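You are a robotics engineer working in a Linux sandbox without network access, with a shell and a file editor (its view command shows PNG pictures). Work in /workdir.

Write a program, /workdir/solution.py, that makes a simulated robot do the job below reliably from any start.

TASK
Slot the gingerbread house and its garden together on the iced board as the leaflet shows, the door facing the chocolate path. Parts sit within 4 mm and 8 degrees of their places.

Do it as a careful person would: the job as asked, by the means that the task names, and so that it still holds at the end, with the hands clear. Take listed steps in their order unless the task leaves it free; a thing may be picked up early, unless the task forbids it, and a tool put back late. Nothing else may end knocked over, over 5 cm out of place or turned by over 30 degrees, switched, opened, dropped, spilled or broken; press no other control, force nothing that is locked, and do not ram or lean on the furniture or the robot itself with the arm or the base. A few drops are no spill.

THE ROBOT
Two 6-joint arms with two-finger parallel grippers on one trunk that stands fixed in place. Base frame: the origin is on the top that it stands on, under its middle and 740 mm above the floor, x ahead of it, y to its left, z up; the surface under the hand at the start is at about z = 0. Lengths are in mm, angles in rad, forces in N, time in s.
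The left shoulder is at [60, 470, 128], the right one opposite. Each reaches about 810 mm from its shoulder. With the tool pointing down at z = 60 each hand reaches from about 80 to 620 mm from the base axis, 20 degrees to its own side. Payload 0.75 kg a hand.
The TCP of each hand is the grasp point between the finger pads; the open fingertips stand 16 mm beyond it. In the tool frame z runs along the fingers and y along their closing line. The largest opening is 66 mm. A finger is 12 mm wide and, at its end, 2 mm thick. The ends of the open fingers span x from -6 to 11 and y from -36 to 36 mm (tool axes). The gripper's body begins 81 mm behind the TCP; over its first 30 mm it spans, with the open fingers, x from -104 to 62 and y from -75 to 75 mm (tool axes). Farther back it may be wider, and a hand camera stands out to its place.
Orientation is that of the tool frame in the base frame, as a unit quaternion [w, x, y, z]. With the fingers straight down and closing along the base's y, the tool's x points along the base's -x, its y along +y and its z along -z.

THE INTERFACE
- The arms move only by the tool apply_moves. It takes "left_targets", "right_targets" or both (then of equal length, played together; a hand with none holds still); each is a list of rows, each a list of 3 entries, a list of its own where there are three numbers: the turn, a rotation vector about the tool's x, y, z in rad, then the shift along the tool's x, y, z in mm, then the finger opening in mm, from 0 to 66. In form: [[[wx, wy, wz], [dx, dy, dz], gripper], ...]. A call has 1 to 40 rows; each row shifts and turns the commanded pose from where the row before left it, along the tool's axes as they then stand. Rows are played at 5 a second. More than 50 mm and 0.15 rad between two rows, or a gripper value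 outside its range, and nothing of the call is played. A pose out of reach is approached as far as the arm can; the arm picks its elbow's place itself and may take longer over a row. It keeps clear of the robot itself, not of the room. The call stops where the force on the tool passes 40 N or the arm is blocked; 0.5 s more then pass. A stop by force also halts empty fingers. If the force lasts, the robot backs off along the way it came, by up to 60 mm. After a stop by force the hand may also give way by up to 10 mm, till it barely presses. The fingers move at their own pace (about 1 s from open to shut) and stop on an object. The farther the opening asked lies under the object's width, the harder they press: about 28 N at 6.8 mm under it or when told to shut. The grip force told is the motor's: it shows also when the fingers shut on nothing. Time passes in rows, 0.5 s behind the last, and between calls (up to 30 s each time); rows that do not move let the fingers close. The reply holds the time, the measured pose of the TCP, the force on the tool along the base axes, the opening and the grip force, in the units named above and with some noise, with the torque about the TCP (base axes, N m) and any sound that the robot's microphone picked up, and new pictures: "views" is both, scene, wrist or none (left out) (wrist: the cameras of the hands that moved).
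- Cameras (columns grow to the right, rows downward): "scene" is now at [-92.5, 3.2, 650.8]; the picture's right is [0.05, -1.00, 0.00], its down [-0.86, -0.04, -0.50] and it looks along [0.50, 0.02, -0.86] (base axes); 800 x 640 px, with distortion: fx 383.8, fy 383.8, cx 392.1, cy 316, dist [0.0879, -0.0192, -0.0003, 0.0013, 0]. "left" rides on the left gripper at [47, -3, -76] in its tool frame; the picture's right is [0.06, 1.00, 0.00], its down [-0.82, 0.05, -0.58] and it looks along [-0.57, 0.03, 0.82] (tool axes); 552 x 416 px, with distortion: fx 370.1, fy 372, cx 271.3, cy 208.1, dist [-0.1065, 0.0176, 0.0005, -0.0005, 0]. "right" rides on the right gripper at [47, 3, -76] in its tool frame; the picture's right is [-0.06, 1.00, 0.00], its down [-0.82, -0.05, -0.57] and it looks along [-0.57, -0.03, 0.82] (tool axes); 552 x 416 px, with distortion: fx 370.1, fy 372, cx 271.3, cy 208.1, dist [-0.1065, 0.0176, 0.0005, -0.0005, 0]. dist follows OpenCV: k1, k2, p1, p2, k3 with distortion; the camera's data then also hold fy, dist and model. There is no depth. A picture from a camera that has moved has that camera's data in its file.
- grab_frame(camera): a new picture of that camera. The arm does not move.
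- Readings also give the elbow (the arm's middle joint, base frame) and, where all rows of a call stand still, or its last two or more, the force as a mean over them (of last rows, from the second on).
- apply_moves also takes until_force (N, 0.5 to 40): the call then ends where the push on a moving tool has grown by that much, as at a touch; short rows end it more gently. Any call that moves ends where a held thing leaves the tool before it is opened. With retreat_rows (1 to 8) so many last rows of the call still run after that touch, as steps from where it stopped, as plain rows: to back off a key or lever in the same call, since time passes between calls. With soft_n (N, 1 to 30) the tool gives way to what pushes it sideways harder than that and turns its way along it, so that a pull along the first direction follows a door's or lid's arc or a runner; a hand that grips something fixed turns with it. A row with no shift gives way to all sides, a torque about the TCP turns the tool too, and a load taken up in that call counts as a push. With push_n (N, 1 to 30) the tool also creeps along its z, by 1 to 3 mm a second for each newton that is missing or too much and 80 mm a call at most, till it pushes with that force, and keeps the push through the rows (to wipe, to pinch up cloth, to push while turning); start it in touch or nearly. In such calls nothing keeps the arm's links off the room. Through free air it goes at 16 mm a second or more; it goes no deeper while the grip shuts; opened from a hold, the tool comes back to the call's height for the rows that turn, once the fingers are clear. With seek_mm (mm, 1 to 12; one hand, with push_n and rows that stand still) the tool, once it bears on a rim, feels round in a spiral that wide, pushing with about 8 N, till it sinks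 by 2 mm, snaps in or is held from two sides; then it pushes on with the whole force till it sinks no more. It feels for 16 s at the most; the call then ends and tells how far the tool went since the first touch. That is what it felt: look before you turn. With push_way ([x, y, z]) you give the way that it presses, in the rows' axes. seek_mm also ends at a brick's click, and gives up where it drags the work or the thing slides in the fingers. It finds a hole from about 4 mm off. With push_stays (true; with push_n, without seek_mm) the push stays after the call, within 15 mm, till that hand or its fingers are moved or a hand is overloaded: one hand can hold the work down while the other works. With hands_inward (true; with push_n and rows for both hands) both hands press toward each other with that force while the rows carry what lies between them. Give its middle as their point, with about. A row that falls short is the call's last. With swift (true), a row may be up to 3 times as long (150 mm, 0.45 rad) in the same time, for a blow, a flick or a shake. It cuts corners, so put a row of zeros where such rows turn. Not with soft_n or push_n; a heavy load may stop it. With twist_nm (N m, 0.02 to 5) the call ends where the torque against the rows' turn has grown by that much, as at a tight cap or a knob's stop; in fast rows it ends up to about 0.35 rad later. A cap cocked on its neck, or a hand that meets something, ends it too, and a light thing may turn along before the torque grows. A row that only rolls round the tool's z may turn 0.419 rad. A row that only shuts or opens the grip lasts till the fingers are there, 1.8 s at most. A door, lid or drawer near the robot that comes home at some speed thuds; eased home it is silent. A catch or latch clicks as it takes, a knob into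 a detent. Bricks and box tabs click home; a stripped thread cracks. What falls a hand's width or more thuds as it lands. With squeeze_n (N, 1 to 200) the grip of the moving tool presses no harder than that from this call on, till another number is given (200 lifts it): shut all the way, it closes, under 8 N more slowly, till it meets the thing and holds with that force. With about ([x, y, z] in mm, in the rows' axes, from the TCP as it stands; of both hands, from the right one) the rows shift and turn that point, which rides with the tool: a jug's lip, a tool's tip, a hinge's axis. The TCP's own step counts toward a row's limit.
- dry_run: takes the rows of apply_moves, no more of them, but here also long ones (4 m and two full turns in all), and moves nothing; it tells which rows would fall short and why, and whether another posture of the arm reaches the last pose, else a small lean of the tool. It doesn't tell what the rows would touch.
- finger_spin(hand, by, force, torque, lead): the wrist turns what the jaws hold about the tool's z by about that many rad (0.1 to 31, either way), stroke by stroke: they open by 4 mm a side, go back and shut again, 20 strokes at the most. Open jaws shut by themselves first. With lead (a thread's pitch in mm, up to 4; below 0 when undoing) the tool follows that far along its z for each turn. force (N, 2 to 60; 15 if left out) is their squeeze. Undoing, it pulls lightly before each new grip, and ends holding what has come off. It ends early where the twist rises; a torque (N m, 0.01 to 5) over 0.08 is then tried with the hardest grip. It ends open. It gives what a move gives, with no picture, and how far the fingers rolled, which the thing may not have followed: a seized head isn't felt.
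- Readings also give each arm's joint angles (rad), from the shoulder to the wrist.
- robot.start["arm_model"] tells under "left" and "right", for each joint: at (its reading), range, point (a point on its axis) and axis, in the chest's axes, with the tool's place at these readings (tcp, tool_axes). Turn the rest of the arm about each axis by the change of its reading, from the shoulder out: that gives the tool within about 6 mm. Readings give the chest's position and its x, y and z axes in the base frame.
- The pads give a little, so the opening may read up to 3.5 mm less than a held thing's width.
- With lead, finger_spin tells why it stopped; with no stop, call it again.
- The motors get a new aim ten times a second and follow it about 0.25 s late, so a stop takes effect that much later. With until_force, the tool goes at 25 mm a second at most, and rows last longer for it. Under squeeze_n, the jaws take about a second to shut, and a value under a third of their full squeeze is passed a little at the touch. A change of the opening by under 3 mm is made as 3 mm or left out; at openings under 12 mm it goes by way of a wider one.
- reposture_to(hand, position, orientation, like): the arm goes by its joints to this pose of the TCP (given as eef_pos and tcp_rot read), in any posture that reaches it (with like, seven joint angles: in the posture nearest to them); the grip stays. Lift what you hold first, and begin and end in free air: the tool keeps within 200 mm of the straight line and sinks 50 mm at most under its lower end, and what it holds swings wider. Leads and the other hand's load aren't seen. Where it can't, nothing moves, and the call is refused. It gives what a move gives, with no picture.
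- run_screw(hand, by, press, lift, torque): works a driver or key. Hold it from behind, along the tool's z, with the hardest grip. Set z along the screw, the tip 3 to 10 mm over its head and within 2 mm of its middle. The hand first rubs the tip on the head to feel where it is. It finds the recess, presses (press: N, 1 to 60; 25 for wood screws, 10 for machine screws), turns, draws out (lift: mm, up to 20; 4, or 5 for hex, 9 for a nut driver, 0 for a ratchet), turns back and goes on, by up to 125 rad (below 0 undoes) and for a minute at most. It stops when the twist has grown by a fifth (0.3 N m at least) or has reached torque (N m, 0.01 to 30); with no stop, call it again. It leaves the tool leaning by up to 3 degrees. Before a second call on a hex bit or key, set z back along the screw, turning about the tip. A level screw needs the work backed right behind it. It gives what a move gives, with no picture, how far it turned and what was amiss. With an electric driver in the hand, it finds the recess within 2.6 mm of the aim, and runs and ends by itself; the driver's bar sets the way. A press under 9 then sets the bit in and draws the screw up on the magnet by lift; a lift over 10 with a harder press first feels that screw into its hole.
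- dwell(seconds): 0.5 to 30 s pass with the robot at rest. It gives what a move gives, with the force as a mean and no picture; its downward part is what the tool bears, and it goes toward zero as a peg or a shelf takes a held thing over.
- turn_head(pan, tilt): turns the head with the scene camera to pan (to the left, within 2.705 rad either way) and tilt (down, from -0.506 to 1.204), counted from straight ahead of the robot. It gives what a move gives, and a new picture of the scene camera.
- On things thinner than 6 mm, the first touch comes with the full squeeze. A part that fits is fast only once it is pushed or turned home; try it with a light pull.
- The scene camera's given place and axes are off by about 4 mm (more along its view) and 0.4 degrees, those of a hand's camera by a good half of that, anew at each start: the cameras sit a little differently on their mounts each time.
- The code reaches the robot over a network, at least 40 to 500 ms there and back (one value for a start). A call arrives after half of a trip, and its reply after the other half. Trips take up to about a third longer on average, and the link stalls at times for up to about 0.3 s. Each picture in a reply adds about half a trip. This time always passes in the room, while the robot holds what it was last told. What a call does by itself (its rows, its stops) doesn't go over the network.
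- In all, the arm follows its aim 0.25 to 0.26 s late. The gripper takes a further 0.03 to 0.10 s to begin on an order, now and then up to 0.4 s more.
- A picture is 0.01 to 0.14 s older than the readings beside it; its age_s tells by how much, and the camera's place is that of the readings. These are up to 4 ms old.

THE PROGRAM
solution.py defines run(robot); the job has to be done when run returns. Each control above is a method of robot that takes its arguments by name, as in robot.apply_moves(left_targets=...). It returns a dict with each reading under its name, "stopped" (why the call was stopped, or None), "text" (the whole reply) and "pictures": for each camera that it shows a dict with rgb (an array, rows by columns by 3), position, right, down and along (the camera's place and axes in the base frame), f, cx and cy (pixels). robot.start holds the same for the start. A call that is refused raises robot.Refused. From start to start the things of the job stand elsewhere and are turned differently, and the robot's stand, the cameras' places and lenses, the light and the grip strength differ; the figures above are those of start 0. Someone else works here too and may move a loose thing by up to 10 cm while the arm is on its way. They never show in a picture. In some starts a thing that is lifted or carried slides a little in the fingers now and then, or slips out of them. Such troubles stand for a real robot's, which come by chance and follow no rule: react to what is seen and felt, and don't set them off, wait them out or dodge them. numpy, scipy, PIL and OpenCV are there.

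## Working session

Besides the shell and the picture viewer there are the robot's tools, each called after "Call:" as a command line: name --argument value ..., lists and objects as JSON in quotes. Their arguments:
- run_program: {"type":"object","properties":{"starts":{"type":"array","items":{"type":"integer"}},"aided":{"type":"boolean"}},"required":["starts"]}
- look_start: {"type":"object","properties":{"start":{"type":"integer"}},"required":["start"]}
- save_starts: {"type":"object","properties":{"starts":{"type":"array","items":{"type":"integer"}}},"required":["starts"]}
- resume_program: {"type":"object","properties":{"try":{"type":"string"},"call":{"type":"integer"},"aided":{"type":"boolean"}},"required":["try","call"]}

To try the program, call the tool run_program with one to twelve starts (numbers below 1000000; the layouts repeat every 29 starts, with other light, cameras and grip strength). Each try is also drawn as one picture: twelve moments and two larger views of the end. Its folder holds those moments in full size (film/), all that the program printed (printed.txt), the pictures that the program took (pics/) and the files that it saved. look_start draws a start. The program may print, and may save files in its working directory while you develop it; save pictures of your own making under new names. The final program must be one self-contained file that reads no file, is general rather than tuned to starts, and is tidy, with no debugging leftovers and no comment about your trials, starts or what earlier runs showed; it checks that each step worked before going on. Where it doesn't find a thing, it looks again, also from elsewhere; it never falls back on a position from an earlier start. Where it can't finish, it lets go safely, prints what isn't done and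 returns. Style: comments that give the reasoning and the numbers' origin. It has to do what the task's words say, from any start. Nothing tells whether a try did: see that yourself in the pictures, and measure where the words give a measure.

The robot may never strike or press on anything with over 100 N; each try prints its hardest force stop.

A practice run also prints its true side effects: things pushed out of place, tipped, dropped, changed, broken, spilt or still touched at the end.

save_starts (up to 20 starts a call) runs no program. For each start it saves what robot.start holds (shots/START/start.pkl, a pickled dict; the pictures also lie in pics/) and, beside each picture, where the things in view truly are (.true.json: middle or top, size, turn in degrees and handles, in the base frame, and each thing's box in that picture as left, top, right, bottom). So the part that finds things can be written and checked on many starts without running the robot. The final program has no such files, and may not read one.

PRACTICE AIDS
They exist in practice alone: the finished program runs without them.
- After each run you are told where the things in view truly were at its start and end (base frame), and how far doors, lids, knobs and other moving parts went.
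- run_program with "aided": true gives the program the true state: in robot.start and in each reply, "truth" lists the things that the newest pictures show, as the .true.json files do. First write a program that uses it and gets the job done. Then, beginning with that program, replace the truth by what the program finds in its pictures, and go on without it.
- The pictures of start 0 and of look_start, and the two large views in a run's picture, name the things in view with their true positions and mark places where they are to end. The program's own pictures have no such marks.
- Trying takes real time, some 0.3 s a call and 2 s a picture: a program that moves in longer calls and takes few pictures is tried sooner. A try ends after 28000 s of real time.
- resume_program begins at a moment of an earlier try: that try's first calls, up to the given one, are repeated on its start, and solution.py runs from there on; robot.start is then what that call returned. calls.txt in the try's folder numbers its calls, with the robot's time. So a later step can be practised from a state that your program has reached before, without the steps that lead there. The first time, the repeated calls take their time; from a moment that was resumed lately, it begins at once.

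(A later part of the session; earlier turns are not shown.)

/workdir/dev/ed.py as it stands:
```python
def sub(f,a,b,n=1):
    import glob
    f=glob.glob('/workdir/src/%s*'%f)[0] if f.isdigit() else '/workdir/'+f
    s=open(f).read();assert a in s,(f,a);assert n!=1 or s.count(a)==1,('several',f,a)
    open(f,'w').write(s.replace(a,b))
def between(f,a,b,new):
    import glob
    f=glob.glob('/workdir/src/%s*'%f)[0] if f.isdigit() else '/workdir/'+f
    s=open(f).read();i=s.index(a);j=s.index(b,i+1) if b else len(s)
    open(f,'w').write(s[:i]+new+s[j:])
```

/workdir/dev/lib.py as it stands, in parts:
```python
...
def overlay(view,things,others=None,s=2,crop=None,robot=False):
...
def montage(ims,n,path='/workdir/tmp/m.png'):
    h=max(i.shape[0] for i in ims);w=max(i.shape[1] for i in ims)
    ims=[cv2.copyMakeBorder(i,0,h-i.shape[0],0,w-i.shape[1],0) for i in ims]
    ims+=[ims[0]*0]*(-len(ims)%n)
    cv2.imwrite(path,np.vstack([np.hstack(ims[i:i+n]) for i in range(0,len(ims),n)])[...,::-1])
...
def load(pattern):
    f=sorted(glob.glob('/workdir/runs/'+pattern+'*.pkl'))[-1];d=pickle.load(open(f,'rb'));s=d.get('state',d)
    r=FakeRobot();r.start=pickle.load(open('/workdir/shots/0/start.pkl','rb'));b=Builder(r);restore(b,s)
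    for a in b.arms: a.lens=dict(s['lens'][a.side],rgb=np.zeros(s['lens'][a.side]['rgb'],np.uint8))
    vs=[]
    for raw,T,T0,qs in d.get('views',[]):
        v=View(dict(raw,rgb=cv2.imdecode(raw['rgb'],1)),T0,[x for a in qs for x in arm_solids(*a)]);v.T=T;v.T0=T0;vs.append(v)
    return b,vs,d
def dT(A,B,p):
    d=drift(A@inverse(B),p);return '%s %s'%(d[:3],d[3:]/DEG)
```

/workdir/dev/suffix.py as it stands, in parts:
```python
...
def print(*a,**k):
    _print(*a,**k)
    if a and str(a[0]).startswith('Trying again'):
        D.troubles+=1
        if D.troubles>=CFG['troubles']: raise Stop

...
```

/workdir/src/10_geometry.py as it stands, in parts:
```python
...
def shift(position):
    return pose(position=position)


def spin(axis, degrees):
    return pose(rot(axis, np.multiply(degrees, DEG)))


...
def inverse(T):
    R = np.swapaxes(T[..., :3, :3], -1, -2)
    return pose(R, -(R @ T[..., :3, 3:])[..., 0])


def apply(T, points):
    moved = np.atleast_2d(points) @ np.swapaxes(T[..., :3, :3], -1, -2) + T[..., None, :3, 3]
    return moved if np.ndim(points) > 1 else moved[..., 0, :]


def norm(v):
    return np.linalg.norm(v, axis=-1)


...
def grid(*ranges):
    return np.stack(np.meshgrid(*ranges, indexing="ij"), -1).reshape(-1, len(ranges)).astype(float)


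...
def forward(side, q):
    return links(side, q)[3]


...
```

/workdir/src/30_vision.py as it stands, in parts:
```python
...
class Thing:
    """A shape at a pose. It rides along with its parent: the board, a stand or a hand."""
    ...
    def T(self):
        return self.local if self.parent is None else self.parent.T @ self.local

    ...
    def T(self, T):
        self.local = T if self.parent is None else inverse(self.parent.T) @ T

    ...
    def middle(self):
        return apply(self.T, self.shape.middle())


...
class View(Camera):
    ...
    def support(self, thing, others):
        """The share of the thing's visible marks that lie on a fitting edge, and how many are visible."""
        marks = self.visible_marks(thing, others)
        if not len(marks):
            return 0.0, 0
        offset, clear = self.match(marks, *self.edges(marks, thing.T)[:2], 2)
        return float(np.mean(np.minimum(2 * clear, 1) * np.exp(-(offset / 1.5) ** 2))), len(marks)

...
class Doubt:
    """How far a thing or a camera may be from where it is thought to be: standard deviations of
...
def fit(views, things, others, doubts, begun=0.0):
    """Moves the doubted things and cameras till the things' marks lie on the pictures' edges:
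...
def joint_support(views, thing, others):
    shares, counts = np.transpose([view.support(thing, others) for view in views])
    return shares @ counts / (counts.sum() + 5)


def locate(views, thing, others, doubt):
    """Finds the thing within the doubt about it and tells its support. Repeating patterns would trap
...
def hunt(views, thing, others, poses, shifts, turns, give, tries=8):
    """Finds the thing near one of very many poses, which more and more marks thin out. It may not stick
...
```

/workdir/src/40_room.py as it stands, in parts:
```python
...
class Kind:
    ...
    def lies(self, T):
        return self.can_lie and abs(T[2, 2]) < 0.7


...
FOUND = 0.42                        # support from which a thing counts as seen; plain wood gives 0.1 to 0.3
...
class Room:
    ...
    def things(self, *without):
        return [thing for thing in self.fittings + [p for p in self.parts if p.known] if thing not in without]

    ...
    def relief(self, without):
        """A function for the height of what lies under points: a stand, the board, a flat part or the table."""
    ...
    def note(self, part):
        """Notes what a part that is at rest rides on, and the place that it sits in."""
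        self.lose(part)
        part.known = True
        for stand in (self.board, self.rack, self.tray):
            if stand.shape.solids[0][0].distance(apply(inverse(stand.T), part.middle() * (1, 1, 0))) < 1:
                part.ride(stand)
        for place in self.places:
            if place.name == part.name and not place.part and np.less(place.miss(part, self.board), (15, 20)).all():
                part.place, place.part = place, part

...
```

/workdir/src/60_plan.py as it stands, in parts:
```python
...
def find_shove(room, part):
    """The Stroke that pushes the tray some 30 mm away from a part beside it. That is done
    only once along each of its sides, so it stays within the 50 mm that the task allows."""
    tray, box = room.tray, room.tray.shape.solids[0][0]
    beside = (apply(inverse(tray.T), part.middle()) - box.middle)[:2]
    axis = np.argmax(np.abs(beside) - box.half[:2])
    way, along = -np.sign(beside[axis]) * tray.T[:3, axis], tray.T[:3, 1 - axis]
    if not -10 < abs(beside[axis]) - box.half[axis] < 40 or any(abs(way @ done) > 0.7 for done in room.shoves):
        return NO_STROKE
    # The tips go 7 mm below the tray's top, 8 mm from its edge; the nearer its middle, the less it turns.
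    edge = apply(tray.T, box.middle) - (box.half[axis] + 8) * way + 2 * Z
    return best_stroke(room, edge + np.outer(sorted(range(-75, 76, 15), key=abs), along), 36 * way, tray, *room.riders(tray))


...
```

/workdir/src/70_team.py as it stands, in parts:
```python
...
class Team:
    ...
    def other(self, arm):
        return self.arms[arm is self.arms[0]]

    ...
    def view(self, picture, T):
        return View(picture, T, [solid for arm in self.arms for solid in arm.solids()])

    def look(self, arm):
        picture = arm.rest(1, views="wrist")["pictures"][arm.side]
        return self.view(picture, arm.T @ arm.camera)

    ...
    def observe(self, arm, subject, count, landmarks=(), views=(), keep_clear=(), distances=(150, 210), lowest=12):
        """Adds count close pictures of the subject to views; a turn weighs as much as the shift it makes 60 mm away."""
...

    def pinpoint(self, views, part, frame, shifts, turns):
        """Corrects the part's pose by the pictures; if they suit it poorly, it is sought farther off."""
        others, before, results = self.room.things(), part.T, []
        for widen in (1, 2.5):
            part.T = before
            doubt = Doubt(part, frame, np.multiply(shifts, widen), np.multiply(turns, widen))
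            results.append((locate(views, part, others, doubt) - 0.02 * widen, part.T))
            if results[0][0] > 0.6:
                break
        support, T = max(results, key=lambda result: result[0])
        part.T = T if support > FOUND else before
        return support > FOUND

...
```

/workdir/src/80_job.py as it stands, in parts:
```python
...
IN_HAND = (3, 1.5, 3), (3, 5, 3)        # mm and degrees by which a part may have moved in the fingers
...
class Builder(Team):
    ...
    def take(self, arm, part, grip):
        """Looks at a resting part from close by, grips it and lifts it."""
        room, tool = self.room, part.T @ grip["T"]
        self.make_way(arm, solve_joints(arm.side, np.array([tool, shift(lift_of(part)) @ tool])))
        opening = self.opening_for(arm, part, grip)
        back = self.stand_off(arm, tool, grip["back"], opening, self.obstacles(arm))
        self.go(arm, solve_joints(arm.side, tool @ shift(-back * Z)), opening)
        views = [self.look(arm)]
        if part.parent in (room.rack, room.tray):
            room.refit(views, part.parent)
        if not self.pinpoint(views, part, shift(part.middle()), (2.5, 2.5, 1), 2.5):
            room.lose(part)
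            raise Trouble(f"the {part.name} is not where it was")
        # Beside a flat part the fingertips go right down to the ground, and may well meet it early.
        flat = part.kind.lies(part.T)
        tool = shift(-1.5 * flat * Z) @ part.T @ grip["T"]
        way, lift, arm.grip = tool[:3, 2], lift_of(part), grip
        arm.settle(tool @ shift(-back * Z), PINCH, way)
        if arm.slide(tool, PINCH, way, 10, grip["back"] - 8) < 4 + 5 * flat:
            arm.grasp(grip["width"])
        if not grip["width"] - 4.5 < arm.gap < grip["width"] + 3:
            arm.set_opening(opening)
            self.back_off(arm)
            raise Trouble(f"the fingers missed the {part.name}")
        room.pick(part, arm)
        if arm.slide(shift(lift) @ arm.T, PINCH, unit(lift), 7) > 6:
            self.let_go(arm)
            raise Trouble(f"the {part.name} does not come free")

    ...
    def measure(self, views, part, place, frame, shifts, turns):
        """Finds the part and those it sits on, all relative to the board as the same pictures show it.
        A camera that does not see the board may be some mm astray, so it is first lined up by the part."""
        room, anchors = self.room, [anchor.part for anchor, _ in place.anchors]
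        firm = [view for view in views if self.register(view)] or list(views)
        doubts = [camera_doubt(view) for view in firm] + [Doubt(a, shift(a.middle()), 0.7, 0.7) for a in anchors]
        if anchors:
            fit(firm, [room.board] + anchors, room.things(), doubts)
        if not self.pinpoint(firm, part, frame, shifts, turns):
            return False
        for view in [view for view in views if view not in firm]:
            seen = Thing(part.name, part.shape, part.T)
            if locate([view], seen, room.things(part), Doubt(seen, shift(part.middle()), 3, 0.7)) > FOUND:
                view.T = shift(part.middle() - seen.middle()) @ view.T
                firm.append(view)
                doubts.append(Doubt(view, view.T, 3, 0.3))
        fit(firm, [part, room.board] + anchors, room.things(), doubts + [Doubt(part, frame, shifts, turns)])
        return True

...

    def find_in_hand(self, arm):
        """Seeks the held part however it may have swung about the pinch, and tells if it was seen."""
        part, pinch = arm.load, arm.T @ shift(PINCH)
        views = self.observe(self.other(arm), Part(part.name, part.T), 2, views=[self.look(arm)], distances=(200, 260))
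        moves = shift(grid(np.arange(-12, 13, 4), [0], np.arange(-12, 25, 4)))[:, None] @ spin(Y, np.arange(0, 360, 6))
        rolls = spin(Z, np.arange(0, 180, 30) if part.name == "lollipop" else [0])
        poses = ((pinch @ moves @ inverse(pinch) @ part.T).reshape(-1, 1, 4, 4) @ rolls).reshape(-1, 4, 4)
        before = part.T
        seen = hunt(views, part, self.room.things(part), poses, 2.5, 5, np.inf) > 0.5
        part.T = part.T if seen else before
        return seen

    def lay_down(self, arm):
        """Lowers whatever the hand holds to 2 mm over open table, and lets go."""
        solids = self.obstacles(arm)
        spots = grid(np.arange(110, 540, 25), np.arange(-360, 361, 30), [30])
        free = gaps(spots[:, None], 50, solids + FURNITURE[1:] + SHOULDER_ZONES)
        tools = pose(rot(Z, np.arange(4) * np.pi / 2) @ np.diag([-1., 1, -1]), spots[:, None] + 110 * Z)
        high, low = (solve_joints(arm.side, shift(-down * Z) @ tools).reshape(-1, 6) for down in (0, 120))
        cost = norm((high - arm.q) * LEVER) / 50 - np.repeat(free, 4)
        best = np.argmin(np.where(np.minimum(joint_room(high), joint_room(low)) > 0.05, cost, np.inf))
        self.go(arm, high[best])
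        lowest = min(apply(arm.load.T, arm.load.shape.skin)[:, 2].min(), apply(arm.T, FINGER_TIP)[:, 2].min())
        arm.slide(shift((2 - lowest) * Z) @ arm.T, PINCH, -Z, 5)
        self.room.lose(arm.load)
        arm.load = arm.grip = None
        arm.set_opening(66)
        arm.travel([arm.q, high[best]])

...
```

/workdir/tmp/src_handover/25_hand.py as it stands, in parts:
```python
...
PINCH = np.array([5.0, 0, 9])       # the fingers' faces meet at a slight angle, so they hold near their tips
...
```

```bash
cd /workdir && ls runs/081_start69/dbg | grep jpg; grep -E "pin " runs/081_start69/printed.txt | cut -c1-200; cat dev/mm.py; ./py dev/mm.py 081_start69 0104 0110 0162; sed -n 1,336p src/30_vision.py
```

```text
0104_001_find_lollipop.jpg
0110_002_pin_lollipop.jpg
0161_003_pin_lollipop.jpg
0196_004_pin_lollipop.jpg
 110  347   69s   pin lollipop True 0.84/53 moved [-2.1  3.6  0.1] [ 0.8 -1.8 -2.5] 
 161  441  118s   pin lollipop True 0.77/61 moved [ 1.9  0.3 -0.8] [ 0.1 -0.3 -2.9] 
 196  512  159s   pin lollipop True 0.88/60 moved [-2.7 -1.5 -0.6] [ 1.2 -1.4 -2.1] 
from lib import *
ims=[cv2.imread(f)[...,::-1] for k in sys.argv[2:] for f in sorted(glob.glob('runs/%s*/dbg/%s*.jpg'%(sys.argv[1],k)))]
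w=max(i.shape[1] for i in ims);montage(ims,max(1,1700//w))
# --------------------------------------------------------------------------- seeing

class Thing:
    """A shape at a pose. It rides along with its parent: the board, a stand or a hand."""

    def __init__(self, name, shape, T=np.eye(4), parent=None):
        self.name, self.shape, self.parent = name, shape, parent
        self.T = T

    @property
    def T(self):
        return self.local if self.parent is None else self.parent.T @ self.local

    @T.setter
    def T(self, T):
        self.local = T if self.parent is None else inverse(self.parent.T) @ T

    def ride(self, parent):
        T, self.parent = self.T, parent
        self.T = T

    def carriers(self):
        return [self] + (self.parent.carriers() if isinstance(self.parent, Thing) else [])

    def solids(self, T=None):
        T = self.T if T is None else T
        return [(solid, T @ frame) for solid, frame in self.shape.solids]

    def middle(self):
        return apply(self.T, self.shape.middle())


def solids_of(things):
    return [solid for thing in things for solid in thing.solids()]


def hidden(points, eye, solids, margin):
    result = np.zeros(len(points), bool)
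    if not len(points):
        return result
    # All sight lines lie in a tube round the middle one; solids outside it are skipped.
    middle = points.mean(0)
    tube, way, length = norm(points - middle).max() + margin, unit(middle - eye), norm(middle - eye)
    for solid, T in solids:
        centre = T[:3, :3] @ solid.middle + T[:3, 3] - eye
        aside = centre - way * min(max(centre @ way, 0), length)
        if aside @ aside < (tube + solid.radius) ** 2:
            result |= solid.hides((points - T[:3, 3]) @ T[:3, :3], (eye - T[:3, 3]) @ T[:3, :3], margin)
    return result


def camera_pose(picture):
    return pose(axes_from(picture["along"], picture["right"]), picture["position"])


class Camera:
    """A pinhole camera at the pose T, and the robot's solids as they then stand."""

    def __init__(self, picture, T, robot_solids):
        self.T, self.size = T, np.array(picture["rgb"].shape[1::-1])
        self.focal, self.centre = np.array([picture["f"], picture["fy"]]), np.array([picture["cx"], picture["cy"]])
        self.robot = [(solid, inverse(T) @ frame) for solid, frame in robot_solids]

    def pixels(self, points):
        """Of points in the camera's own axes."""
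        return points[..., :2] / np.maximum(points[..., 2:], 1) * self.focal + self.centre

    def sees(self, points, solids, border=6):
        local = apply(inverse(self.T), points)
        uv = self.pixels(local)
        seen = (local[:, 2] > 30) & (uv > border).all(1) & (uv < self.size - border).all(1)
        seen[seen] = ~hidden(local[seen], np.zeros(3), self.robot, 1.5)
        seen[seen] = ~hidden(points[seen], self.T[:3, 3], solids, 0.5)
        return seen

    def visible_marks(self, thing, others):
        """Those of the thing's marks that should show, in its own axes."""
        marks, eye = thing.shape.marks, apply(inverse(thing.T), self.T[:3, 3])
        rays = unit(eye - marks["point"])
        keep = ((marks["face"] * rays).sum(1) >= marks["least"]) & ((marks["back"] * rays).sum(1) <= 0)
        keep &= np.abs((marks["along"] * rays).sum(1)) < 0.95
        # Start each sight line clear of the surface that the mark lies on.
        starts = marks["point"] + rays * (2 + 2 * marks["radius"][:, None])
        keep[keep] = ~hidden(starts[keep], eye, thing.shape.solids, -0.6)
        solids = solids_of(other for other in others if other is not thing)
        keep[keep] = self.sees(apply(thing.T, starts[keep]), solids)
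        # Biscuit in front of biscuit has no outline.
        brown = keep & (marks["colour"] == BROWN)
        beside = marks["point"][brown] + 1.5 * unit(np.cross(marks["along"], rays)[brown])
        biscuit = [(solid, T) for solid, T in solids + thing.solids() if solid.colour == BROWN]
        keep[brown] = ~hidden(apply(thing.T, beside + 150 * unit(beside - eye)), self.T[:3, 3], biscuit, 0)
        return marks[keep]

    def edges(self, marks, T):
        """For marks on a thing at T: their pixels, a stride outward across each edge, and strides per mm of shift.
        A stride is a pixel, or more from close by, since the shapes are true to about 0.3 mm only."""
        local = inverse(self.T) @ T
        points = apply(local, marks["point"])
        uv, scale = self.pixels(points), self.focal / points[:, 2:]
        way = unit(self.pixels(points + 0.1 * marks["along"] @ local[:3, :3].T) - uv)
        normal, stride = way[:, ::-1] * (-1, 1), np.hypot(1, 0.3 * scale[:, :1])
        gain = normal * scale / stride
        gain = np.column_stack([gain, -(gain * points[:, :2]).sum(1) / points[:, 2]])
        return uv + normal * marks["radius"][:, None] * scale, normal * stride, gain @ self.T[:3, :3].T


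class View(Camera):
    """A picture, freed of its distortion."""

    def __init__(self, picture, T, robot_solids):
        super().__init__(picture, T, robot_solids)
        K = np.array([[self.focal[0], 0, self.centre[0]], [0, self.focal[1], self.centre[1]], [0, 0, 1]])
        maps = cv2.initUndistortRectifyMap(K, np.array(picture["dist"], float), None, K, tuple(self.size), cv2.CV_32FC1)
        self.rgb = cv2.remap(picture["rgb"], *maps, cv2.INTER_CUBIC, borderMode=cv2.BORDER_REPLICATE)
        r, g, b = cv2.split(cv2.GaussianBlur(self.rgb.astype(np.float32), (0, 0), 0.6))
        top, low = np.maximum(np.maximum(r, g), b) + 12, np.minimum(np.minimum(r, g), b) + 12
        # For each colour, a linear mix that falls at its edge, which places that edge without bias,
        # and a cue that does not depend on exposure and falls by about 1 there, which vouches for it.
        strength, light = 1 - low / top, np.log(b + 12)
        redness = cv2.morphologyEx((r + b - 2 * g) / top, cv2.MORPH_CLOSE,      # a white swirl on red counts as red
                                   cv2.getStructuringElement(cv2.MORPH_ELLIPSE, (7, 7)))
        self.mixes = cv2.merge([0.3 * r - b, b, 0.5 * r - g, g - r, b])
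        self.cues = cv2.merge([np.clip(strength, 0.3, 0.7) / 0.3, light / 0.5, np.clip(redness, 0.2, 0.6) / 0.25,
                               np.clip((g - r) / top, -0.15, 0.2) / 0.25, light / 0.3])
        # Where each colour may be claimed: a stick only where the picture is pale and not dark.
        self.claim = np.ones_like(self.cues)
        self.claim[..., EITHER] = np.clip((0.3 - strength) / 0.1, 0, 1) * (top > 75)

    def discounting(self, things):
        """This view for seeking something else: the colours of these things are spoken for."""
        other = copy.copy(self)
        other.claim = self.claim.copy()
        for thing, (colour, taken) in itertools.product(things, ((BROWN, [BROWN, WHITE]), (RED, [RED, BROWN]))):
            points = apply(inverse(self.T) @ thing.T, thing.shape.marks["point"][thing.shape.marks["colour"] == colour])
            if len(points) and points[:, 2].min() > 30:
                hull, mask = cv2.convexHull(np.int32(self.pixels(points))), np.zeros(self.size[::-1], np.uint8)
                cv2.fillConvexPoly(mask, hull, 1)
                cv2.polylines(mask, [hull], True, 1, int(6 * self.focal[0] / points[:, 2].mean()) + 1)
                for channel in taken:
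                    other.claim[mask > 0, channel] = 0
        return other

    def patches(self, colours):
        """Where the picture is plainly one of these (brown or red) and not spoken for."""
        return np.uint8(np.any([self.cues[..., c] * self.claim[..., c] > {BROWN: 1.8, RED: 1.25}[c] for c in colours], 0))

    def near_patch(self, points, colour, distance):
        local = apply(inverse(self.T), points)
        u, v = np.clip(self.pixels(local), 0, self.size - 1).astype(int).T
        gaps = cv2.distanceTransform(1 - self.patches([colour]), cv2.DIST_L2, 3)
        return gaps[v, u] * np.abs(local[:, 2]) / self.focal[0] < distance

    def match(self, marks, uv, stride, span):
        """Each mark's best edge within span strides: how far off it is, and how clear (0 to 1)."""
        run = np.arange(-span - 2, span + 3)
        spots = (uv[:, None] + run[:, None] * stride[:, None]).astype(np.float32)
        rows = np.arange(len(uv))
        mix, cue = (cv2.remap(image, spots, None, cv2.INTER_LINEAR, borderMode=cv2.BORDER_REPLICATE)
                    [rows, :, marks["colour"]] for image in (self.mixes, self.cues))
        either = marks["colour"] == EITHER
        fall = mix[:, :-2] - mix[:, 2:]
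        clear = np.maximum(cue[:, :-4], cue[:, 1:-3]) - np.minimum(cue[:, 3:-1], cue[:, 4:])
        fall[either], clear[either] = np.abs(fall[either]), np.abs(cue[either, :-4] - cue[either, 4:])
        before, here, after, clear = fall[:, :-2], fall[:, 1:-1], fall[:, 2:], np.clip(clear, 0, 1)
        clear = clear * ((here >= before) & (here > after) & (here > 5) & (clear > 0.25))
        best = (clear * np.exp(-(run[2:-2] / (span + 1)) ** 2)).argmax(1)
        before, here, after = before[rows, best], here[rows, best], after[rows, best]
        return run[2:-2][best] + 0.5 * (before - after) / np.minimum(before - 2 * here + after, -1e-6), clear[rows, best]

    def support(self, thing, others):
        """The share of the thing's visible marks that lie on a fitting edge, and how many are visible."""
        marks = self.visible_marks(thing, others)
        if not len(marks):
            return 0.0, 0
        offset, clear = self.match(marks, *self.edges(marks, thing.T)[:2], 2)
        return float(np.mean(np.minimum(2 * clear, 1) * np.exp(-(offset / 1.5) ** 2))), len(marks)

    def contrast(self, marks, poses, reach):
        """For each pose, how well the colours reach mm to either side of the marks' edges agree with them."""
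        local = (inverse(self.T) @ poses).astype(np.float32)
        R, eye = local[:, :3, :3], inverse(local)[:, :3, 3].astype(np.float32)
        point, along, face, back = (marks[field].T.astype(np.float32) for field in ("point", "along", "face", "back"))
        shows = ((eye @ face - (face * point).sum(0) >= marks["least"] * norm(eye)[:, None])
                 & (eye @ back <= (back * point).sum(0)))
        shows &= (marks["radius"] == 0) | (2.6 * marks["radius"] > reach)      # fine piping only misleads a coarse search
        x, y, z = np.moveaxis(R @ point + local[:, :3, 3:], 1, 0)
        dx, dy, dz = np.moveaxis(R @ along, 1, 0)
        scale = np.float32(self.focal[0]) / np.maximum(z, 30)
        nx, ny = y * dz - z * dy, z * dx - x * dz
        length = np.hypot(nx, ny) + np.float32(1e-6)
        nx, ny = nx / length, ny / length
        radius = marks["radius"].astype(np.float32)
        cells = []
        for aside in (np.where(radius > 0, 0, -reach).astype(np.float32), radius + reach):
            u = np.clip((x + aside * nx) * scale + np.float32(self.centre[0] + 0.5), 0, self.size[0] - 1)
            v = np.clip((y + aside * ny) * scale + np.float32(self.centre[1] + 0.5), 0, self.size[1] - 1)
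            cells.append((v.astype(int) * self.size[0] + u.astype(int)) * 5 + marks["colour"])
        fall = self.cues.take(cells[0]) - self.cues.take(cells[1])
        fall = np.clip(np.where(marks["colour"] == EITHER, np.abs(fall), fall), -0.3, 1) * self.claim.take(cells[0])
        return (fall * shows).sum(1) / (shows.sum(1) + 3)


class Doubt:
    """How far a thing or a camera may be from where it is thought to be: standard deviations of
    shifts (mm) along and turns (degrees) about the axes of frame."""

    def __init__(self, subject, frame, shifts, turns):
        # Rounding errors in the frame would treble with each fit.
        self.subject, self.frame = subject, pose(rot(turn_of(frame)), frame[:3, 3])
        self.sigma = np.r_[np.broadcast_to(shifts, 3), np.broadcast_to(turns, 3) * DEG]

    def slopes(self, camera, thing, points, gain):
        """Strides by which these marks move for each of the six steps."""
        sense = -1 if self.subject is camera else self.subject in thing.carriers()
        R = self.frame[:3, :3]
        return sense * np.hstack([gain @ R, np.cross(points - self.frame[:3, 3], gain) @ R])


def fit(views, things, others, doubts, begun=0.0):
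    """Moves the doubted things and cameras till the things' marks lie on the pictures' edges:
    Gauss-Newton with a narrowing search, in which edges that are far off count for little.
    begun are the steps already made. It tells the sum of all steps' squares, in standard deviations."""
    sigma = np.concatenate([doubt.sigma for doubt in doubts])
    total = np.zeros(len(sigma)) + begun
    for stage, span in enumerate((6, 4, 3, 2, 2)):
        if stage % 3 == 0:
            seen = [(view, thing, view.visible_marks(thing, others)) for view in views for thing in things]
        slopes, offsets, clears = [np.zeros((0, len(sigma)))], [[]], [[]]
        for view, thing, marks in seen:
            if len(marks):
                uv, stride, gain = view.edges(marks, thing.T)
                offset, clear = view.match(marks, uv, stride, span)
                points = apply(thing.T, marks["point"])
                slopes.append(np.hstack([doubt.slopes(view, thing, points, gain) for doubt in doubts]))
                offsets.append(offset * (clear > 0))
                clears.append(clear)
        J, offset, clear = np.vstack(slopes), np.concatenate(offsets), np.concatenate(clears)
        step = np.zeros(len(sigma))
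        for _ in range(6):
            weight = clear / (1 + ((offset - J @ step) / (0.45 * span)) ** 2) ** 2 / (0.5 * span) ** 2
            step = np.linalg.solve(J.T * weight @ J + np.diag(sigma ** -2), J.T @ (weight * offset) - total / sigma ** 2)
        total += step
        for doubt, part in zip(doubts, step.reshape(-1, 6)):
            doubt.subject.T = doubt.frame @ twist(part) @ inverse(doubt.frame) @ doubt.subject.T
    return ((total / sigma) ** 2).sum()


def ranked(views, marks, poses, reach, count, penalty=0.0):
    """The indices of the poses that suit the pictures best; marks holds one set for each view."""
    chunks = np.array_split(poses, 1 + len(poses) * max(map(len, marks)) // 200000)
    scores = np.mean([np.concatenate([view.contrast(own, chunk, np.float32(reach)) for chunk in chunks])
                      for view, own in zip(views, marks)], 0)
    return np.argsort(penalty - scores)[:count]


def unlike(poses, shape, distance, count):
    """The indices of the first poses that differ from all earlier ones by more than distance."""
    points = apply(poses, shape.skin[::1 + len(shape.skin) // 12])
    left, chosen = np.arange(len(poses)), []
    while len(left) and len(chosen) < count:
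        chosen.append(left[0])
        left = left[norm(points[left] - points[left[0]]).mean(1) > distance]
    return chosen


def joint_support(views, thing, others):
    shares, counts = np.transpose([view.support(thing, others) for view in views])
    return shares @ counts / (counts.sum() + 5)


def locate(views, thing, others, doubt):
    """Finds the thing within the doubt about it and tells its support. Repeating patterns would trap
    a plain fit, so a narrowing swarm of random poses goes first, and the best few are fitted."""
    start, frame, random = thing.T, doubt.frame, np.random.default_rng(1)
    marks = [random.permutation(view.visible_marks(thing, others))[:160] for view in views]
    if sum(map(len, marks)) < 8:
        return 0.0
    steps, reach = np.zeros((1, 6)), min(max(doubt.sigma[:3].max(), 1.5), 3.0)
    for scale, share in ((1.3, 1), (0.5, 0.8), (0.25, 0.5)):
        steps = np.vstack([steps, random.choice(steps, 1500) + scale * doubt.sigma * random.normal(size=(1500, 6))])
        poses = frame @ twist(steps) @ inverse(frame) @ start
        order = ranked(views, marks, poses, max(share * reach, 1.0), 200, 0.004 * ((steps / doubt.sigma) ** 2).sum(1))
        steps = steps[order[unlike(poses[order], thing.shape, scale * reach, 20)]]
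    results = []
    for step in np.vstack([steps[:3], np.zeros(6)]):
        thing.T = frame @ twist(step) @ inverse(frame) @ start
        strain = fit(views, [thing], others, [doubt], step)
        results.append((joint_support(views, thing, others), strain, thing.T))
    support, _, thing.T = max(results, key=lambda result: result[0] - 0.003 * result[1])
    return support


def overlap(shape, poses, things):
    """How deep the shape, at each of these poses, would stick in the things or in the table."""
    points = apply(poses, shape.skin[::1 + len(shape.skin) // 60])
    depth = -points[..., 2].min(-1)
    for solid, T in solids_of(things):
        depth = np.maximum(depth, -solid.distance(apply(inverse(T), points)).min(-1))
    return depth


def hunt(views, thing, others, poses, shifts, turns, give, tries=8):
    """Finds the thing near one of very many poses, which more and more marks thin out. It may not stick
    deeper than give in what else is known. It tells how well both edges and colours suit it, from 0 to 1."""
    marks = np.random.default_rng(0).permutation(thing.shape.marks)
    for used, count in ((80, 5000), (500, 1000)):
        poses = poses[ranked(views, [marks[:used]] * len(views), poses, 3, count)] if len(poses) else poses
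    poses = poses[overlap(thing.shape, poses, others) < give]
    results = [(0.0, thing.T)]
    for thing.T in poses[unlike(poses, thing.shape, 8, tries)]:
        support = locate(views, thing, others, Doubt(thing, shift(thing.middle()), shifts, turns))
        colours = np.mean([view.contrast(view.visible_marks(thing, others), thing.T[None], np.float32(2))
                           for view in views])
        results.append((np.sqrt(support * max(colours, 0)), thing.T))
    score, thing.T = max(results, key=lambda result: result[0])
    return score


def camera_doubt(camera):
    """What is left after calibration: the arm's play and sag."""
    return Doubt(camera, camera.T, 1.0, 0.3)


def information(camera, subject, landmarks, others):
    """What a picture would tell of the subject's pose, when the landmarks have to fix the camera's own."""
    doubts = [Doubt(subject, shift(subject.middle()), 1, 1), camera_doubt(camera)]
    H = np.diag(np.r_[np.zeros(6), doubts[1].sigma ** -2])
    for thing in [subject] + landmarks:
        marks = camera.visible_marks(thing, others)
        if len(marks):
            points, gain = apply(thing.T, marks["point"]), camera.edges(marks, thing.T)[2]
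            J = np.hstack([doubt.slopes(camera, thing, points, gain) for doubt in doubts])
            H += J.T @ J / 3.0 ** 2         # neighbouring marks err alike, so each counts as 3 strides
    return H[:6, :6] - H[:6, 6:] @ np.linalg.solve(H[6:, 6:], H[6:, :6])
```

View /workdir/tmp/m.png

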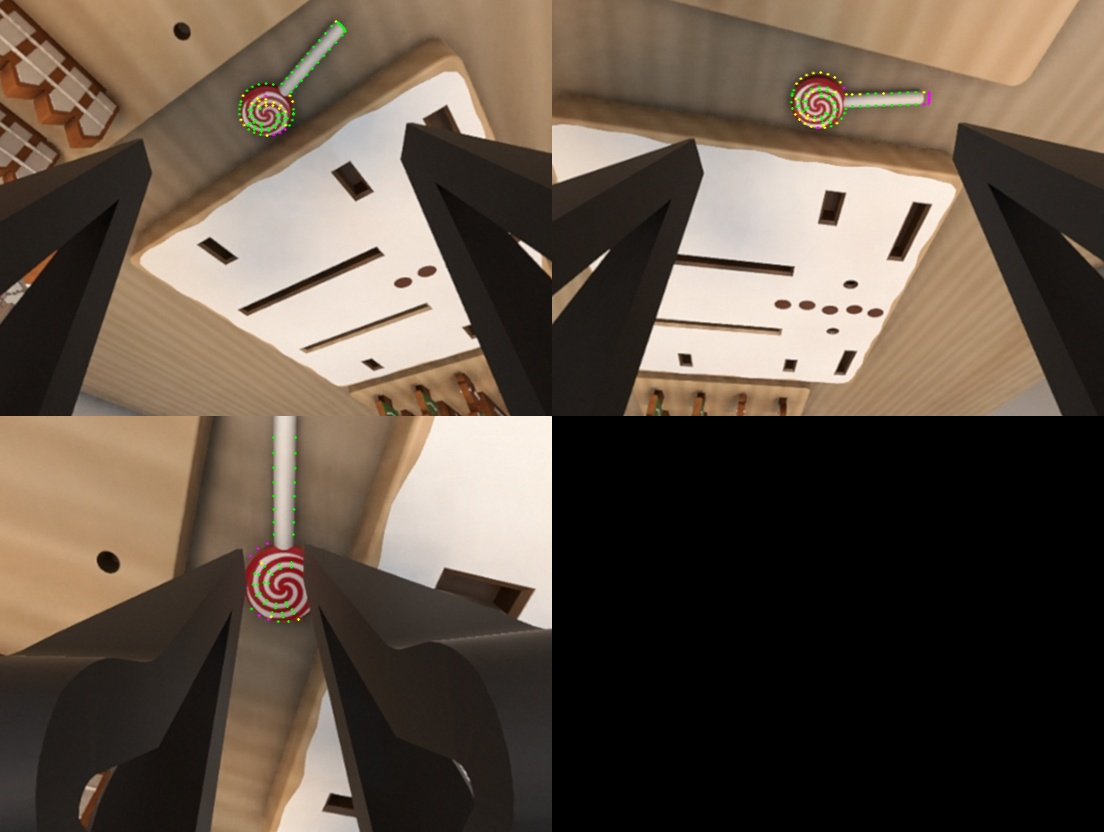

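```bash
cd /workdir && for f in runs/07*/printed.txt runs/08*/printed.txt; do grep -v '^$' $f | grep -E "INSERT|Trying|in hand" | grep -B2 "in hand" | grep -v '^--' | cut -c1-110 | sed "s|^|${f:5:12} |"; done | head -60
```

```text
073_start65/  626 1336 2294s  INSERT right roof panel [ -0.8  35.  142.4]
073_start65/ Trying again: the roof panel does not go in.
073_start65/  755 1580 2532s   in hand False [ 0.  -0.2  0.5] [0.1 0.1 0. ]
073_start65/  827 1703 2608s  INSERT right roof panel [ -0.8  35.  142.4]
073_start65/ Trying again: the roof panel does not go in.
073_start65/  957 1925 2815s   in hand False [-0.   0.1  0.7] [0.1 0.  0. ]
073_start66/ 1106 1662 2464s  INSERT right lollipop [-171.2 -220.2    3.3]
073_start66/ Trying again: the lollipop does not go in.
073_start66/ 1266 1856 2620s   in hand False [-0.2  0.6  0.6] [0.1 0.  0. ]
073_start69/  547 1066 1964s  INSERT right roof panel [ -0.8  35.  142.4]
073_start69/ Trying again: the roof panel cannot be put there by this grip.
073_start69/  558 1096 1993s   in hand True [-1.   1.9 -1.5] [ 2.3 -0.4 -0. ]
082_start65/  156  449  164s  INSERT right lollipop [-168.1 -207.3    3.3]
082_start65/ Trying again: the board is not where it was.
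082_start65/  170  499  196s   in hand False [0.4 0.7 0.7] [ 0.1 -0.1  0.1]
```

```bash
cd /workdir && ls runs/082_start65/pics | tail -30 | tr '\n' ' '; ls runs/073_start65/pics | grep -E "^0?7[45]" | tr '\n' ' '; ls runs/073_start65/pics | wc -l; cat runs/082_start65/pics/$(ls runs/082_start65/pics | grep json | tail -1); sed -n 95,108p runs/082_start65/calls.txt
```

```text
134_right.json 134_right.png 135_scene.json 135_scene.png 141_right.json 141_right.png 191_right.json 191_right.png 193_left.json 193_left.png 195_left.json 195_left.png 199_scene.json 199_scene.png 200_right.json 200_right.png 202_left.json 202_left.png 204_left.json 204_left.png 241_scene.json 241_scene.png 243_right.json 243_right.png 245_right.json 245_right.png 247_right.json 247_right.png 248_scene.json 248_scene.png 074_right.json 074_right.png 740_left.json 740_left.png 749_right.json 749_right.png 751_left.json 751_left.png 753_left.json 753_left.png 346
{"position": [-89.6, 0.0, 653.8], "right": [-0.0005, -1.0, 0.0], "down": [-0.8413, 0.0004, -0.5406], "along": [0.5406, -0.0002, -0.8413], "f": 298.7, "cx": 392.1, "cy": 316.0, "fy": 298.7, "dist": [0.0879, -0.0192, -0.0003, 0.0013, 0], "model": "radial", "age_s": 0.032}95 336.5 s apply_moves
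96 337.7 s apply_moves
97 344.7 s apply_moves
98 346.0 s turn_head
99 350.4 s apply_moves
100 351.4 s apply_moves
101 353.2 s apply_moves
102 355.0 s dwell
103 356.0 s apply_moves
104 358.6 s apply_moves
105 359.7 s apply_moves
106 363.2 s turn_head
107 378.5 s apply_moves
108 382.9 s apply_moves
```

```bash
cd /workdir && cat >> dev/lib.py <<'E'
def views_at(run,b,lo,hi):
    """hand pictures of a run taken in calls lo..hi, as Views; sets the arms to the last of them"""
    C=pickle.load(open('/workdir/runs/%s/calls.pkl'%run,'rb'));out=[];last={}
    P=[(f,json.load(open(f))) for f in sorted(glob.glob('/workdir/runs/%s/pics/*t.json'%run))]
    for c in C:
        if c[0]>hi: break
        a=b.arms[c[1]=='right'];a.q,a.motors,a.gap=c[3],c[4],c[6];a.T=forward(a.side,a.q)
        if c[0]<lo: continue
        pos=(forward(a.side,a.motors)@a.mount)[:3,3]
        d,f,j=min(((norm(j['position']-pos),f,j) for f,j in P if a.side in f.split('/')[-1]),key=lambda x:x[0])
        if d<.35: last[f]=(c[0],b.view(dict(j,rgb=cv2.imread(f[:-4]+'png')[...,::-1].copy()),a.T@a.camera),a.side)
    return sorted(last.values(),key=lambda x:x[0])
E
cat > tmp/a.py <<'E'
from lib import *
ims=[]
for run,st,lo,hi in (('073_start65','dbg/0744',749,755),('073_start66','dbg/125',1260,1266)):
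    b,_,_=load(run+'/'+st);vs=views_at(run,b,lo,hi);print([(n,s) for n,v,s in vs]);views=[v for n,v,s in vs][-3:]
    arm=[a for a in b.arms if a.load][0];part=arm.load;room=b.room;pinch=arm.T@shift(PINCH);T0=part.T
    print([v.support(part,room.things()) for v in views])
    moves = shift(grid(np.arange(-12, 13, 4), [0], np.arange(-12, 25, 4)))[:, None] @ spin(Y, np.arange(0, 360, 6))
    rolls = spin(Z, np.arange(0, 180, 30) if part.name == "lollipop" else [0])
    poses = ((pinch @ moves @ inverse(pinch) @ part.T).reshape(-1, 1, 4, 4) @ rolls).reshape(-1, 4, 4)
    s=hunt(views, part, room.things(part), poses, 2.5, 5, np.inf);print(s,dT(part.T,T0,part.middle()),[v.support(part,room.things()) for v in views])
    ims+=[overlay(v,[part],room.things(),1) for v in views]
    fit(views,[part],room.things(),[Doubt(part,pinch,2,3)]+[Doubt(v,v.T,3,.5) for v in views[1:]])
    print(joint_support(views,part,room.things()),dT(part.T,T0,part.middle()),[v.support(part,room.things()) for v in views])
montage(ims,3)
E
./py tmp/a.py
```

```text
[]
[]Traceback (most recent call last):
  File "/workdir/tmp/a.py", line 10, in <module>
    s=hunt(views, part, room.things(part), poses, 2.5, 5, np.inf);print(s,dT(part.T,T0,part.middle()),[v.support(part,room.things()) for v in views])
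  File "/workdir/src/30_vision.py", line 307, in hunt
    poses = poses[ranked(views, [marks[:used]] * len(views), poses, 3, count)] if len(poses) else poses
                  ~~~~~~^^^^^^^^^^^^^^^^^^^^^^^^^^^^^^^^^^^^^^^^^^^^^^^^^^^^^
  File "/workdir/src/30_vision.py", line 250, in ranked
    chunks = np.array_split(poses, 1 + len(poses) * max(map(len, marks)) // 200000)
                                                    ~~~^^^^^^^^^^^^^^^^^
ValueError: max() iterable argument is empty
```

View /workdir/tmp/m.png

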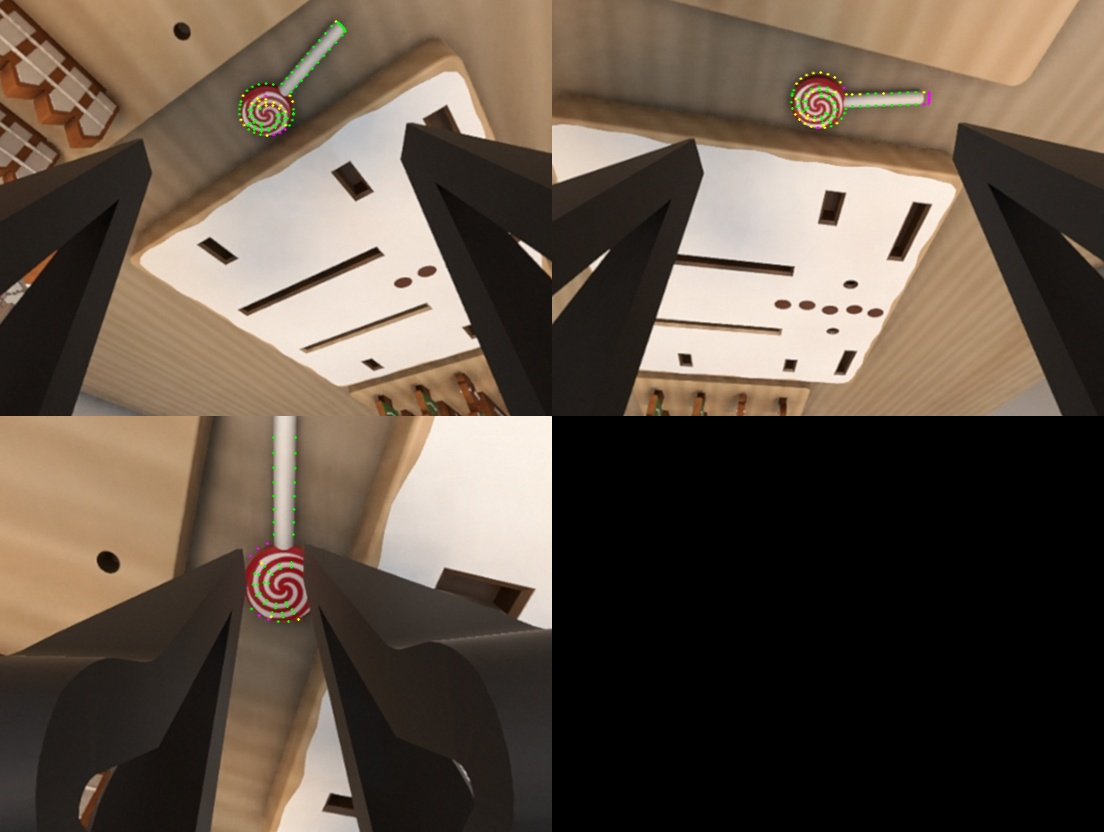

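```bash
cd /workdir && cat > tmp/b.py <<'E'
from lib import *
run='073_start65';b,_,_=load(run+'/dbg/0744')
C=pickle.load(open('/workdir/runs/%s/calls.pkl'%run,'rb'))
P=[(f,json.load(open(f))) for f in sorted(glob.glob('/workdir/runs/%s/pics/*t.json'%run))]
print(len(P))
for c in C[747:756]:
    a=b.arms[c[1]=='right'];pos=(forward(a.side,c[4])@a.mount)[:3,3]
    print(c[0],c[1],pos,min(((norm(j['position']-pos),f) for f,j in P if a.side in f.split('/')[-1]),key=lambda x:x[0]))
E
./py tmp/b.py
```

```text
147
748 right [194.18 -19.63 211.06] (np.float64(1.437497948237095), '/workdir/runs/073_start65/pics/800_right.json')
749 left [251.99 388.83 364.75] (np.float64(125.71611412107153), '/workdir/runs/073_start65/pics/000_left.json')
750 left [251.94 388.99 365.11] (np.float64(125.6382412489584), '/workdir/runs/073_start65/pics/000_left.json')
751 right [193.89 -20.06 210.74] (np.float64(1.1079428360453685), '/workdir/runs/073_start65/pics/800_right.json')
752 left [223.51 208.06 240.8 ] (np.float64(0.8145223220937251), '/workdir/runs/073_start65/pics/802_left.json')
753 left [223.44 208.28 239.8 ] (np.float64(0.6522911230783212), '/workdir/runs/073_start65/pics/802_left.json')
754 left [224.36 226.72 188.86] (np.float64(1.147969533719927), '/workdir/runs/073_start65/pics/804_left.json')
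755 left [224.56 227.04 188.36] (np.float64(1.52836407221221), '/workdir/runs/073_start65/pics/804_left.json')
756 left [252.   390.93 365.17] (np.float64(124.36932466969701), '/workdir/runs/073_start65/pics/000_left.json')
```

```bash
cd /workdir && sed -i 's/if d<.35:/if d<2.5:/' dev/lib.py && ./py tmp/a.py
```

```text
[(751, 'right'), (753, 'left'), (755, 'left')]
[(0.07901863356717183, 176), (0.41566269526357247, 428), (0.19102859909122538, 332)]
0.46899686652286443 [0.15 3.   3.11] [ 1.46  0.56 -0.18] [(0.3291533060246842, 191), (0.448058889969182, 425), (0.4288133965744174, 267)]
0.6262070063819757 [0.91 4.65 1.03] [0.73 0.4  0.67] [(0.6048779876404836, 187), (0.6928245983088459, 423), (0.5520532040985346, 284)]
[(1262, 'right'), (1264, 'left'), (1266, 'left')]
[(0.8336377949619237, 37), (0.3396994501809128, 84), (0.32327467152361966, 84)]
0.4863448723326832 [-2.49  1.8  -7.3 ] [24.49 25.88 -6.44] [(0.5102025470935212, 48), (0.5062657518583739, 30), (0.48471777882048594, 30)]
0.47678541346703673 [-2.65  1.83 -7.56] [24.7  25.62 -6.54] [(0.487112368312276, 46), (0.5057732103976197, 30), (0.5114271880182596, 30)]
```

View /workdir/tmp/m.png

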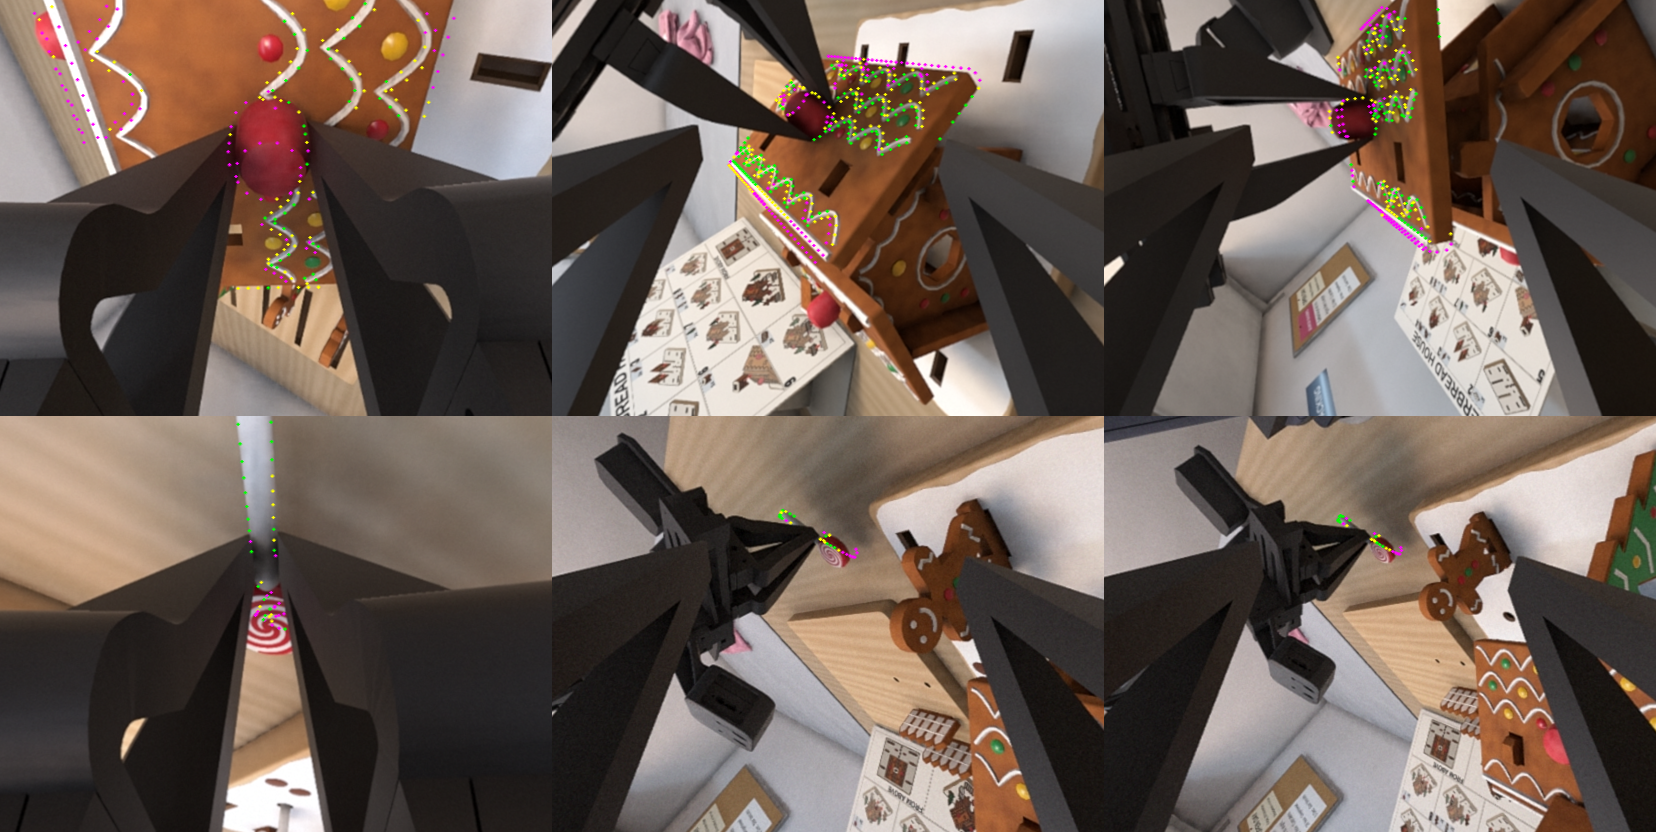

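```bash
cd /workdir && cat > tmp/e.py <<'E'
from ed import *
between('80','''        for view in [view for view in views if view not in firm]:''','''        fit(firm, [part, room.board] + anchors''','''        loose = [view for view in views if view not in firm and self.line_up(view, part)]
        firm, doubts = firm + loose, doubts + [Doubt(view, view.T, 3, 0.3) for view in loose]
''')
sub('70','''    def pinpoint(self''','''    def line_up(self, view, part):
        """Shifts a camera that may be some mm astray till it has the part where that is thought to be, if it sees it."""
        seen = Thing(part.name, part.shape, part.T)
        found = locate([view], seen, self.room.things(part), Doubt(seen, shift(part.middle()), 3, 0.7)) > FOUND
        view.T = shift(found * (part.middle() - seen.middle())) @ view.T
        return found

    def pinpoint(self''')
between('80','    def find_in_hand','    def lay_down','''    def find_in_hand(self, arm):
        """Seeks the held part, also however it may have swung about the pinch, and tells if it was seen.
        The arms may disagree by some mm, so each guess is judged with the other one's camera lined up by it."""
        part, pinch, others = arm.load, arm.T @ shift(PINCH), self.room.things(arm.load)
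        views = self.observe(self.other(arm), part, 2, views=[self.look(arm)], distances=(200, 260))
        moves = shift(grid(np.arange(-12, 13, 4), [0], np.arange(-12, 25, 4)))[:, None] @ spin(Y, np.arange(0, 360, 6))
        rolls = spin(Z, np.arange(0, 180, 30) if part.name == "lollipop" else [0])
        poses = ((pinch @ moves @ inverse(pinch) @ part.T).reshape(-1, 1, 4, 4) @ rolls).reshape(-1, 4, 4)
        before, results = part.T, []
        hunt(views, part, others, poses, 2.5, 5, np.inf)
        for favour, part.T in ((0.05, before), (0, part.T)):
            own, *helpers = map(copy.copy, views)
            locate([own], part, others, Doubt(part, pinch, *IN_HAND))
            doubts = [Doubt(view, view.T, 3, 0.3) for view in helpers if self.line_up(view, part)]
            fit([own, *helpers], [part], others, doubts + [Doubt(part, pinch, *IN_HAND)])
            results.append((joint_support([own, *helpers], part, others) + favour, part.T))
        support, T = max(results, key=lambda result: result[0])
        part.T = T if support > 0.52 else before
        return support > 0.52

''')
sub('40','''        part.known = True
        for stand in''','''        part.known = True
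        if part.kind.lies(part.T):      # pictures from above leave some mm of doubt about its height; the ground does not
            skin = apply(part.T, part.shape.skin)
            height = (skin[:, 2] - self.relief(part)(skin)).min()
            part.T = shift(-height * (abs(height) < 8) * Z) @ part.T
        for stand in''')
sub('80','shift(-1.5 * flat * Z)','shift(-2.5 * flat * Z)')
sub('60','36 * way, tray','40 * way, tray')
sub('60','pushes the tray some 30 mm away','pushes the tray 20 to 35 mm away')
E
./py tmp/e.py; cat > tmp/a.py <<'E'
from lib import *
ims=[]
for run,st,lo,hi in (('073_start65','dbg/0744',749,755),('073_start65','dbg/0945',950,957),('073_start66','dbg/125',1260,1266),('073_start69','state_05',552,558)):
    b,_,_=load(run+'/'+st);vs=views_at(run,b,lo,hi);views=[v for n,v,s in vs][-3:]
    if not any(a.load for a in b.arms): continue
    arm=[a for a in b.arms if a.load][0];part=arm.load;room=b.room;T0=part.T;pinch=arm.T@shift(PINCH)
    b.look=lambda a:None;b.observe=lambda *a,**k:views
    for m in (np.eye(4),spin(Y,40),spin(Y,-90)@shift(5*Z),shift((4,0,-8))):
        part.T=pinch@m@inverse(pinch)@T0;t=time.time()
        print(run,b.find_in_hand(arm),dT(part.T,T0,part.middle()),'%.1fs'%(time.time()-t))
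E
./py tmp/a.py
```

```text
073_start65 True [ 2.05  5.25 -1.31] [ 0.04  0.99 -0.03] 3.1s
073_start65 True [ 2.05  5.24 -1.29] [ 0.05  1.   -0.04] 3.0s
073_start65 True [ 2.05  5.25 -1.3 ] [ 0.05  1.   -0.04] 3.0s
073_start65 True [1.32 4.81 0.64] [-0.01  0.6   0.15] 2.9s
073_start65 True [0.62 8.56 0.  ] [ 0.54 -0.    0.21] 2.7s
073_start65 True [0.62 8.55 0.  ] [ 0.54 -0.    0.21] 2.7s
073_start65 True [0.62 8.55 0.  ] [ 0.54 -0.01  0.21] 2.4s
073_start65 True [-0.34  8.07  2.11] [ 0.67 -0.38  0.52] 2.3s
073_start66 True [ 0.63  0.49 -0.58] [-1.21 -0.86  0.48] 1.5s
073_start66 False [-3.58 -1.89  0.87] [-19.64  34.27  -6.32] 1.5s
073_start66 False [-8.77 -4.21  4.41] [ 44.2  -77.1   14.22] 1.5s
073_start66 False [-5.52 -1.91  6.78] [0. 0. 0.] 1.5s
```

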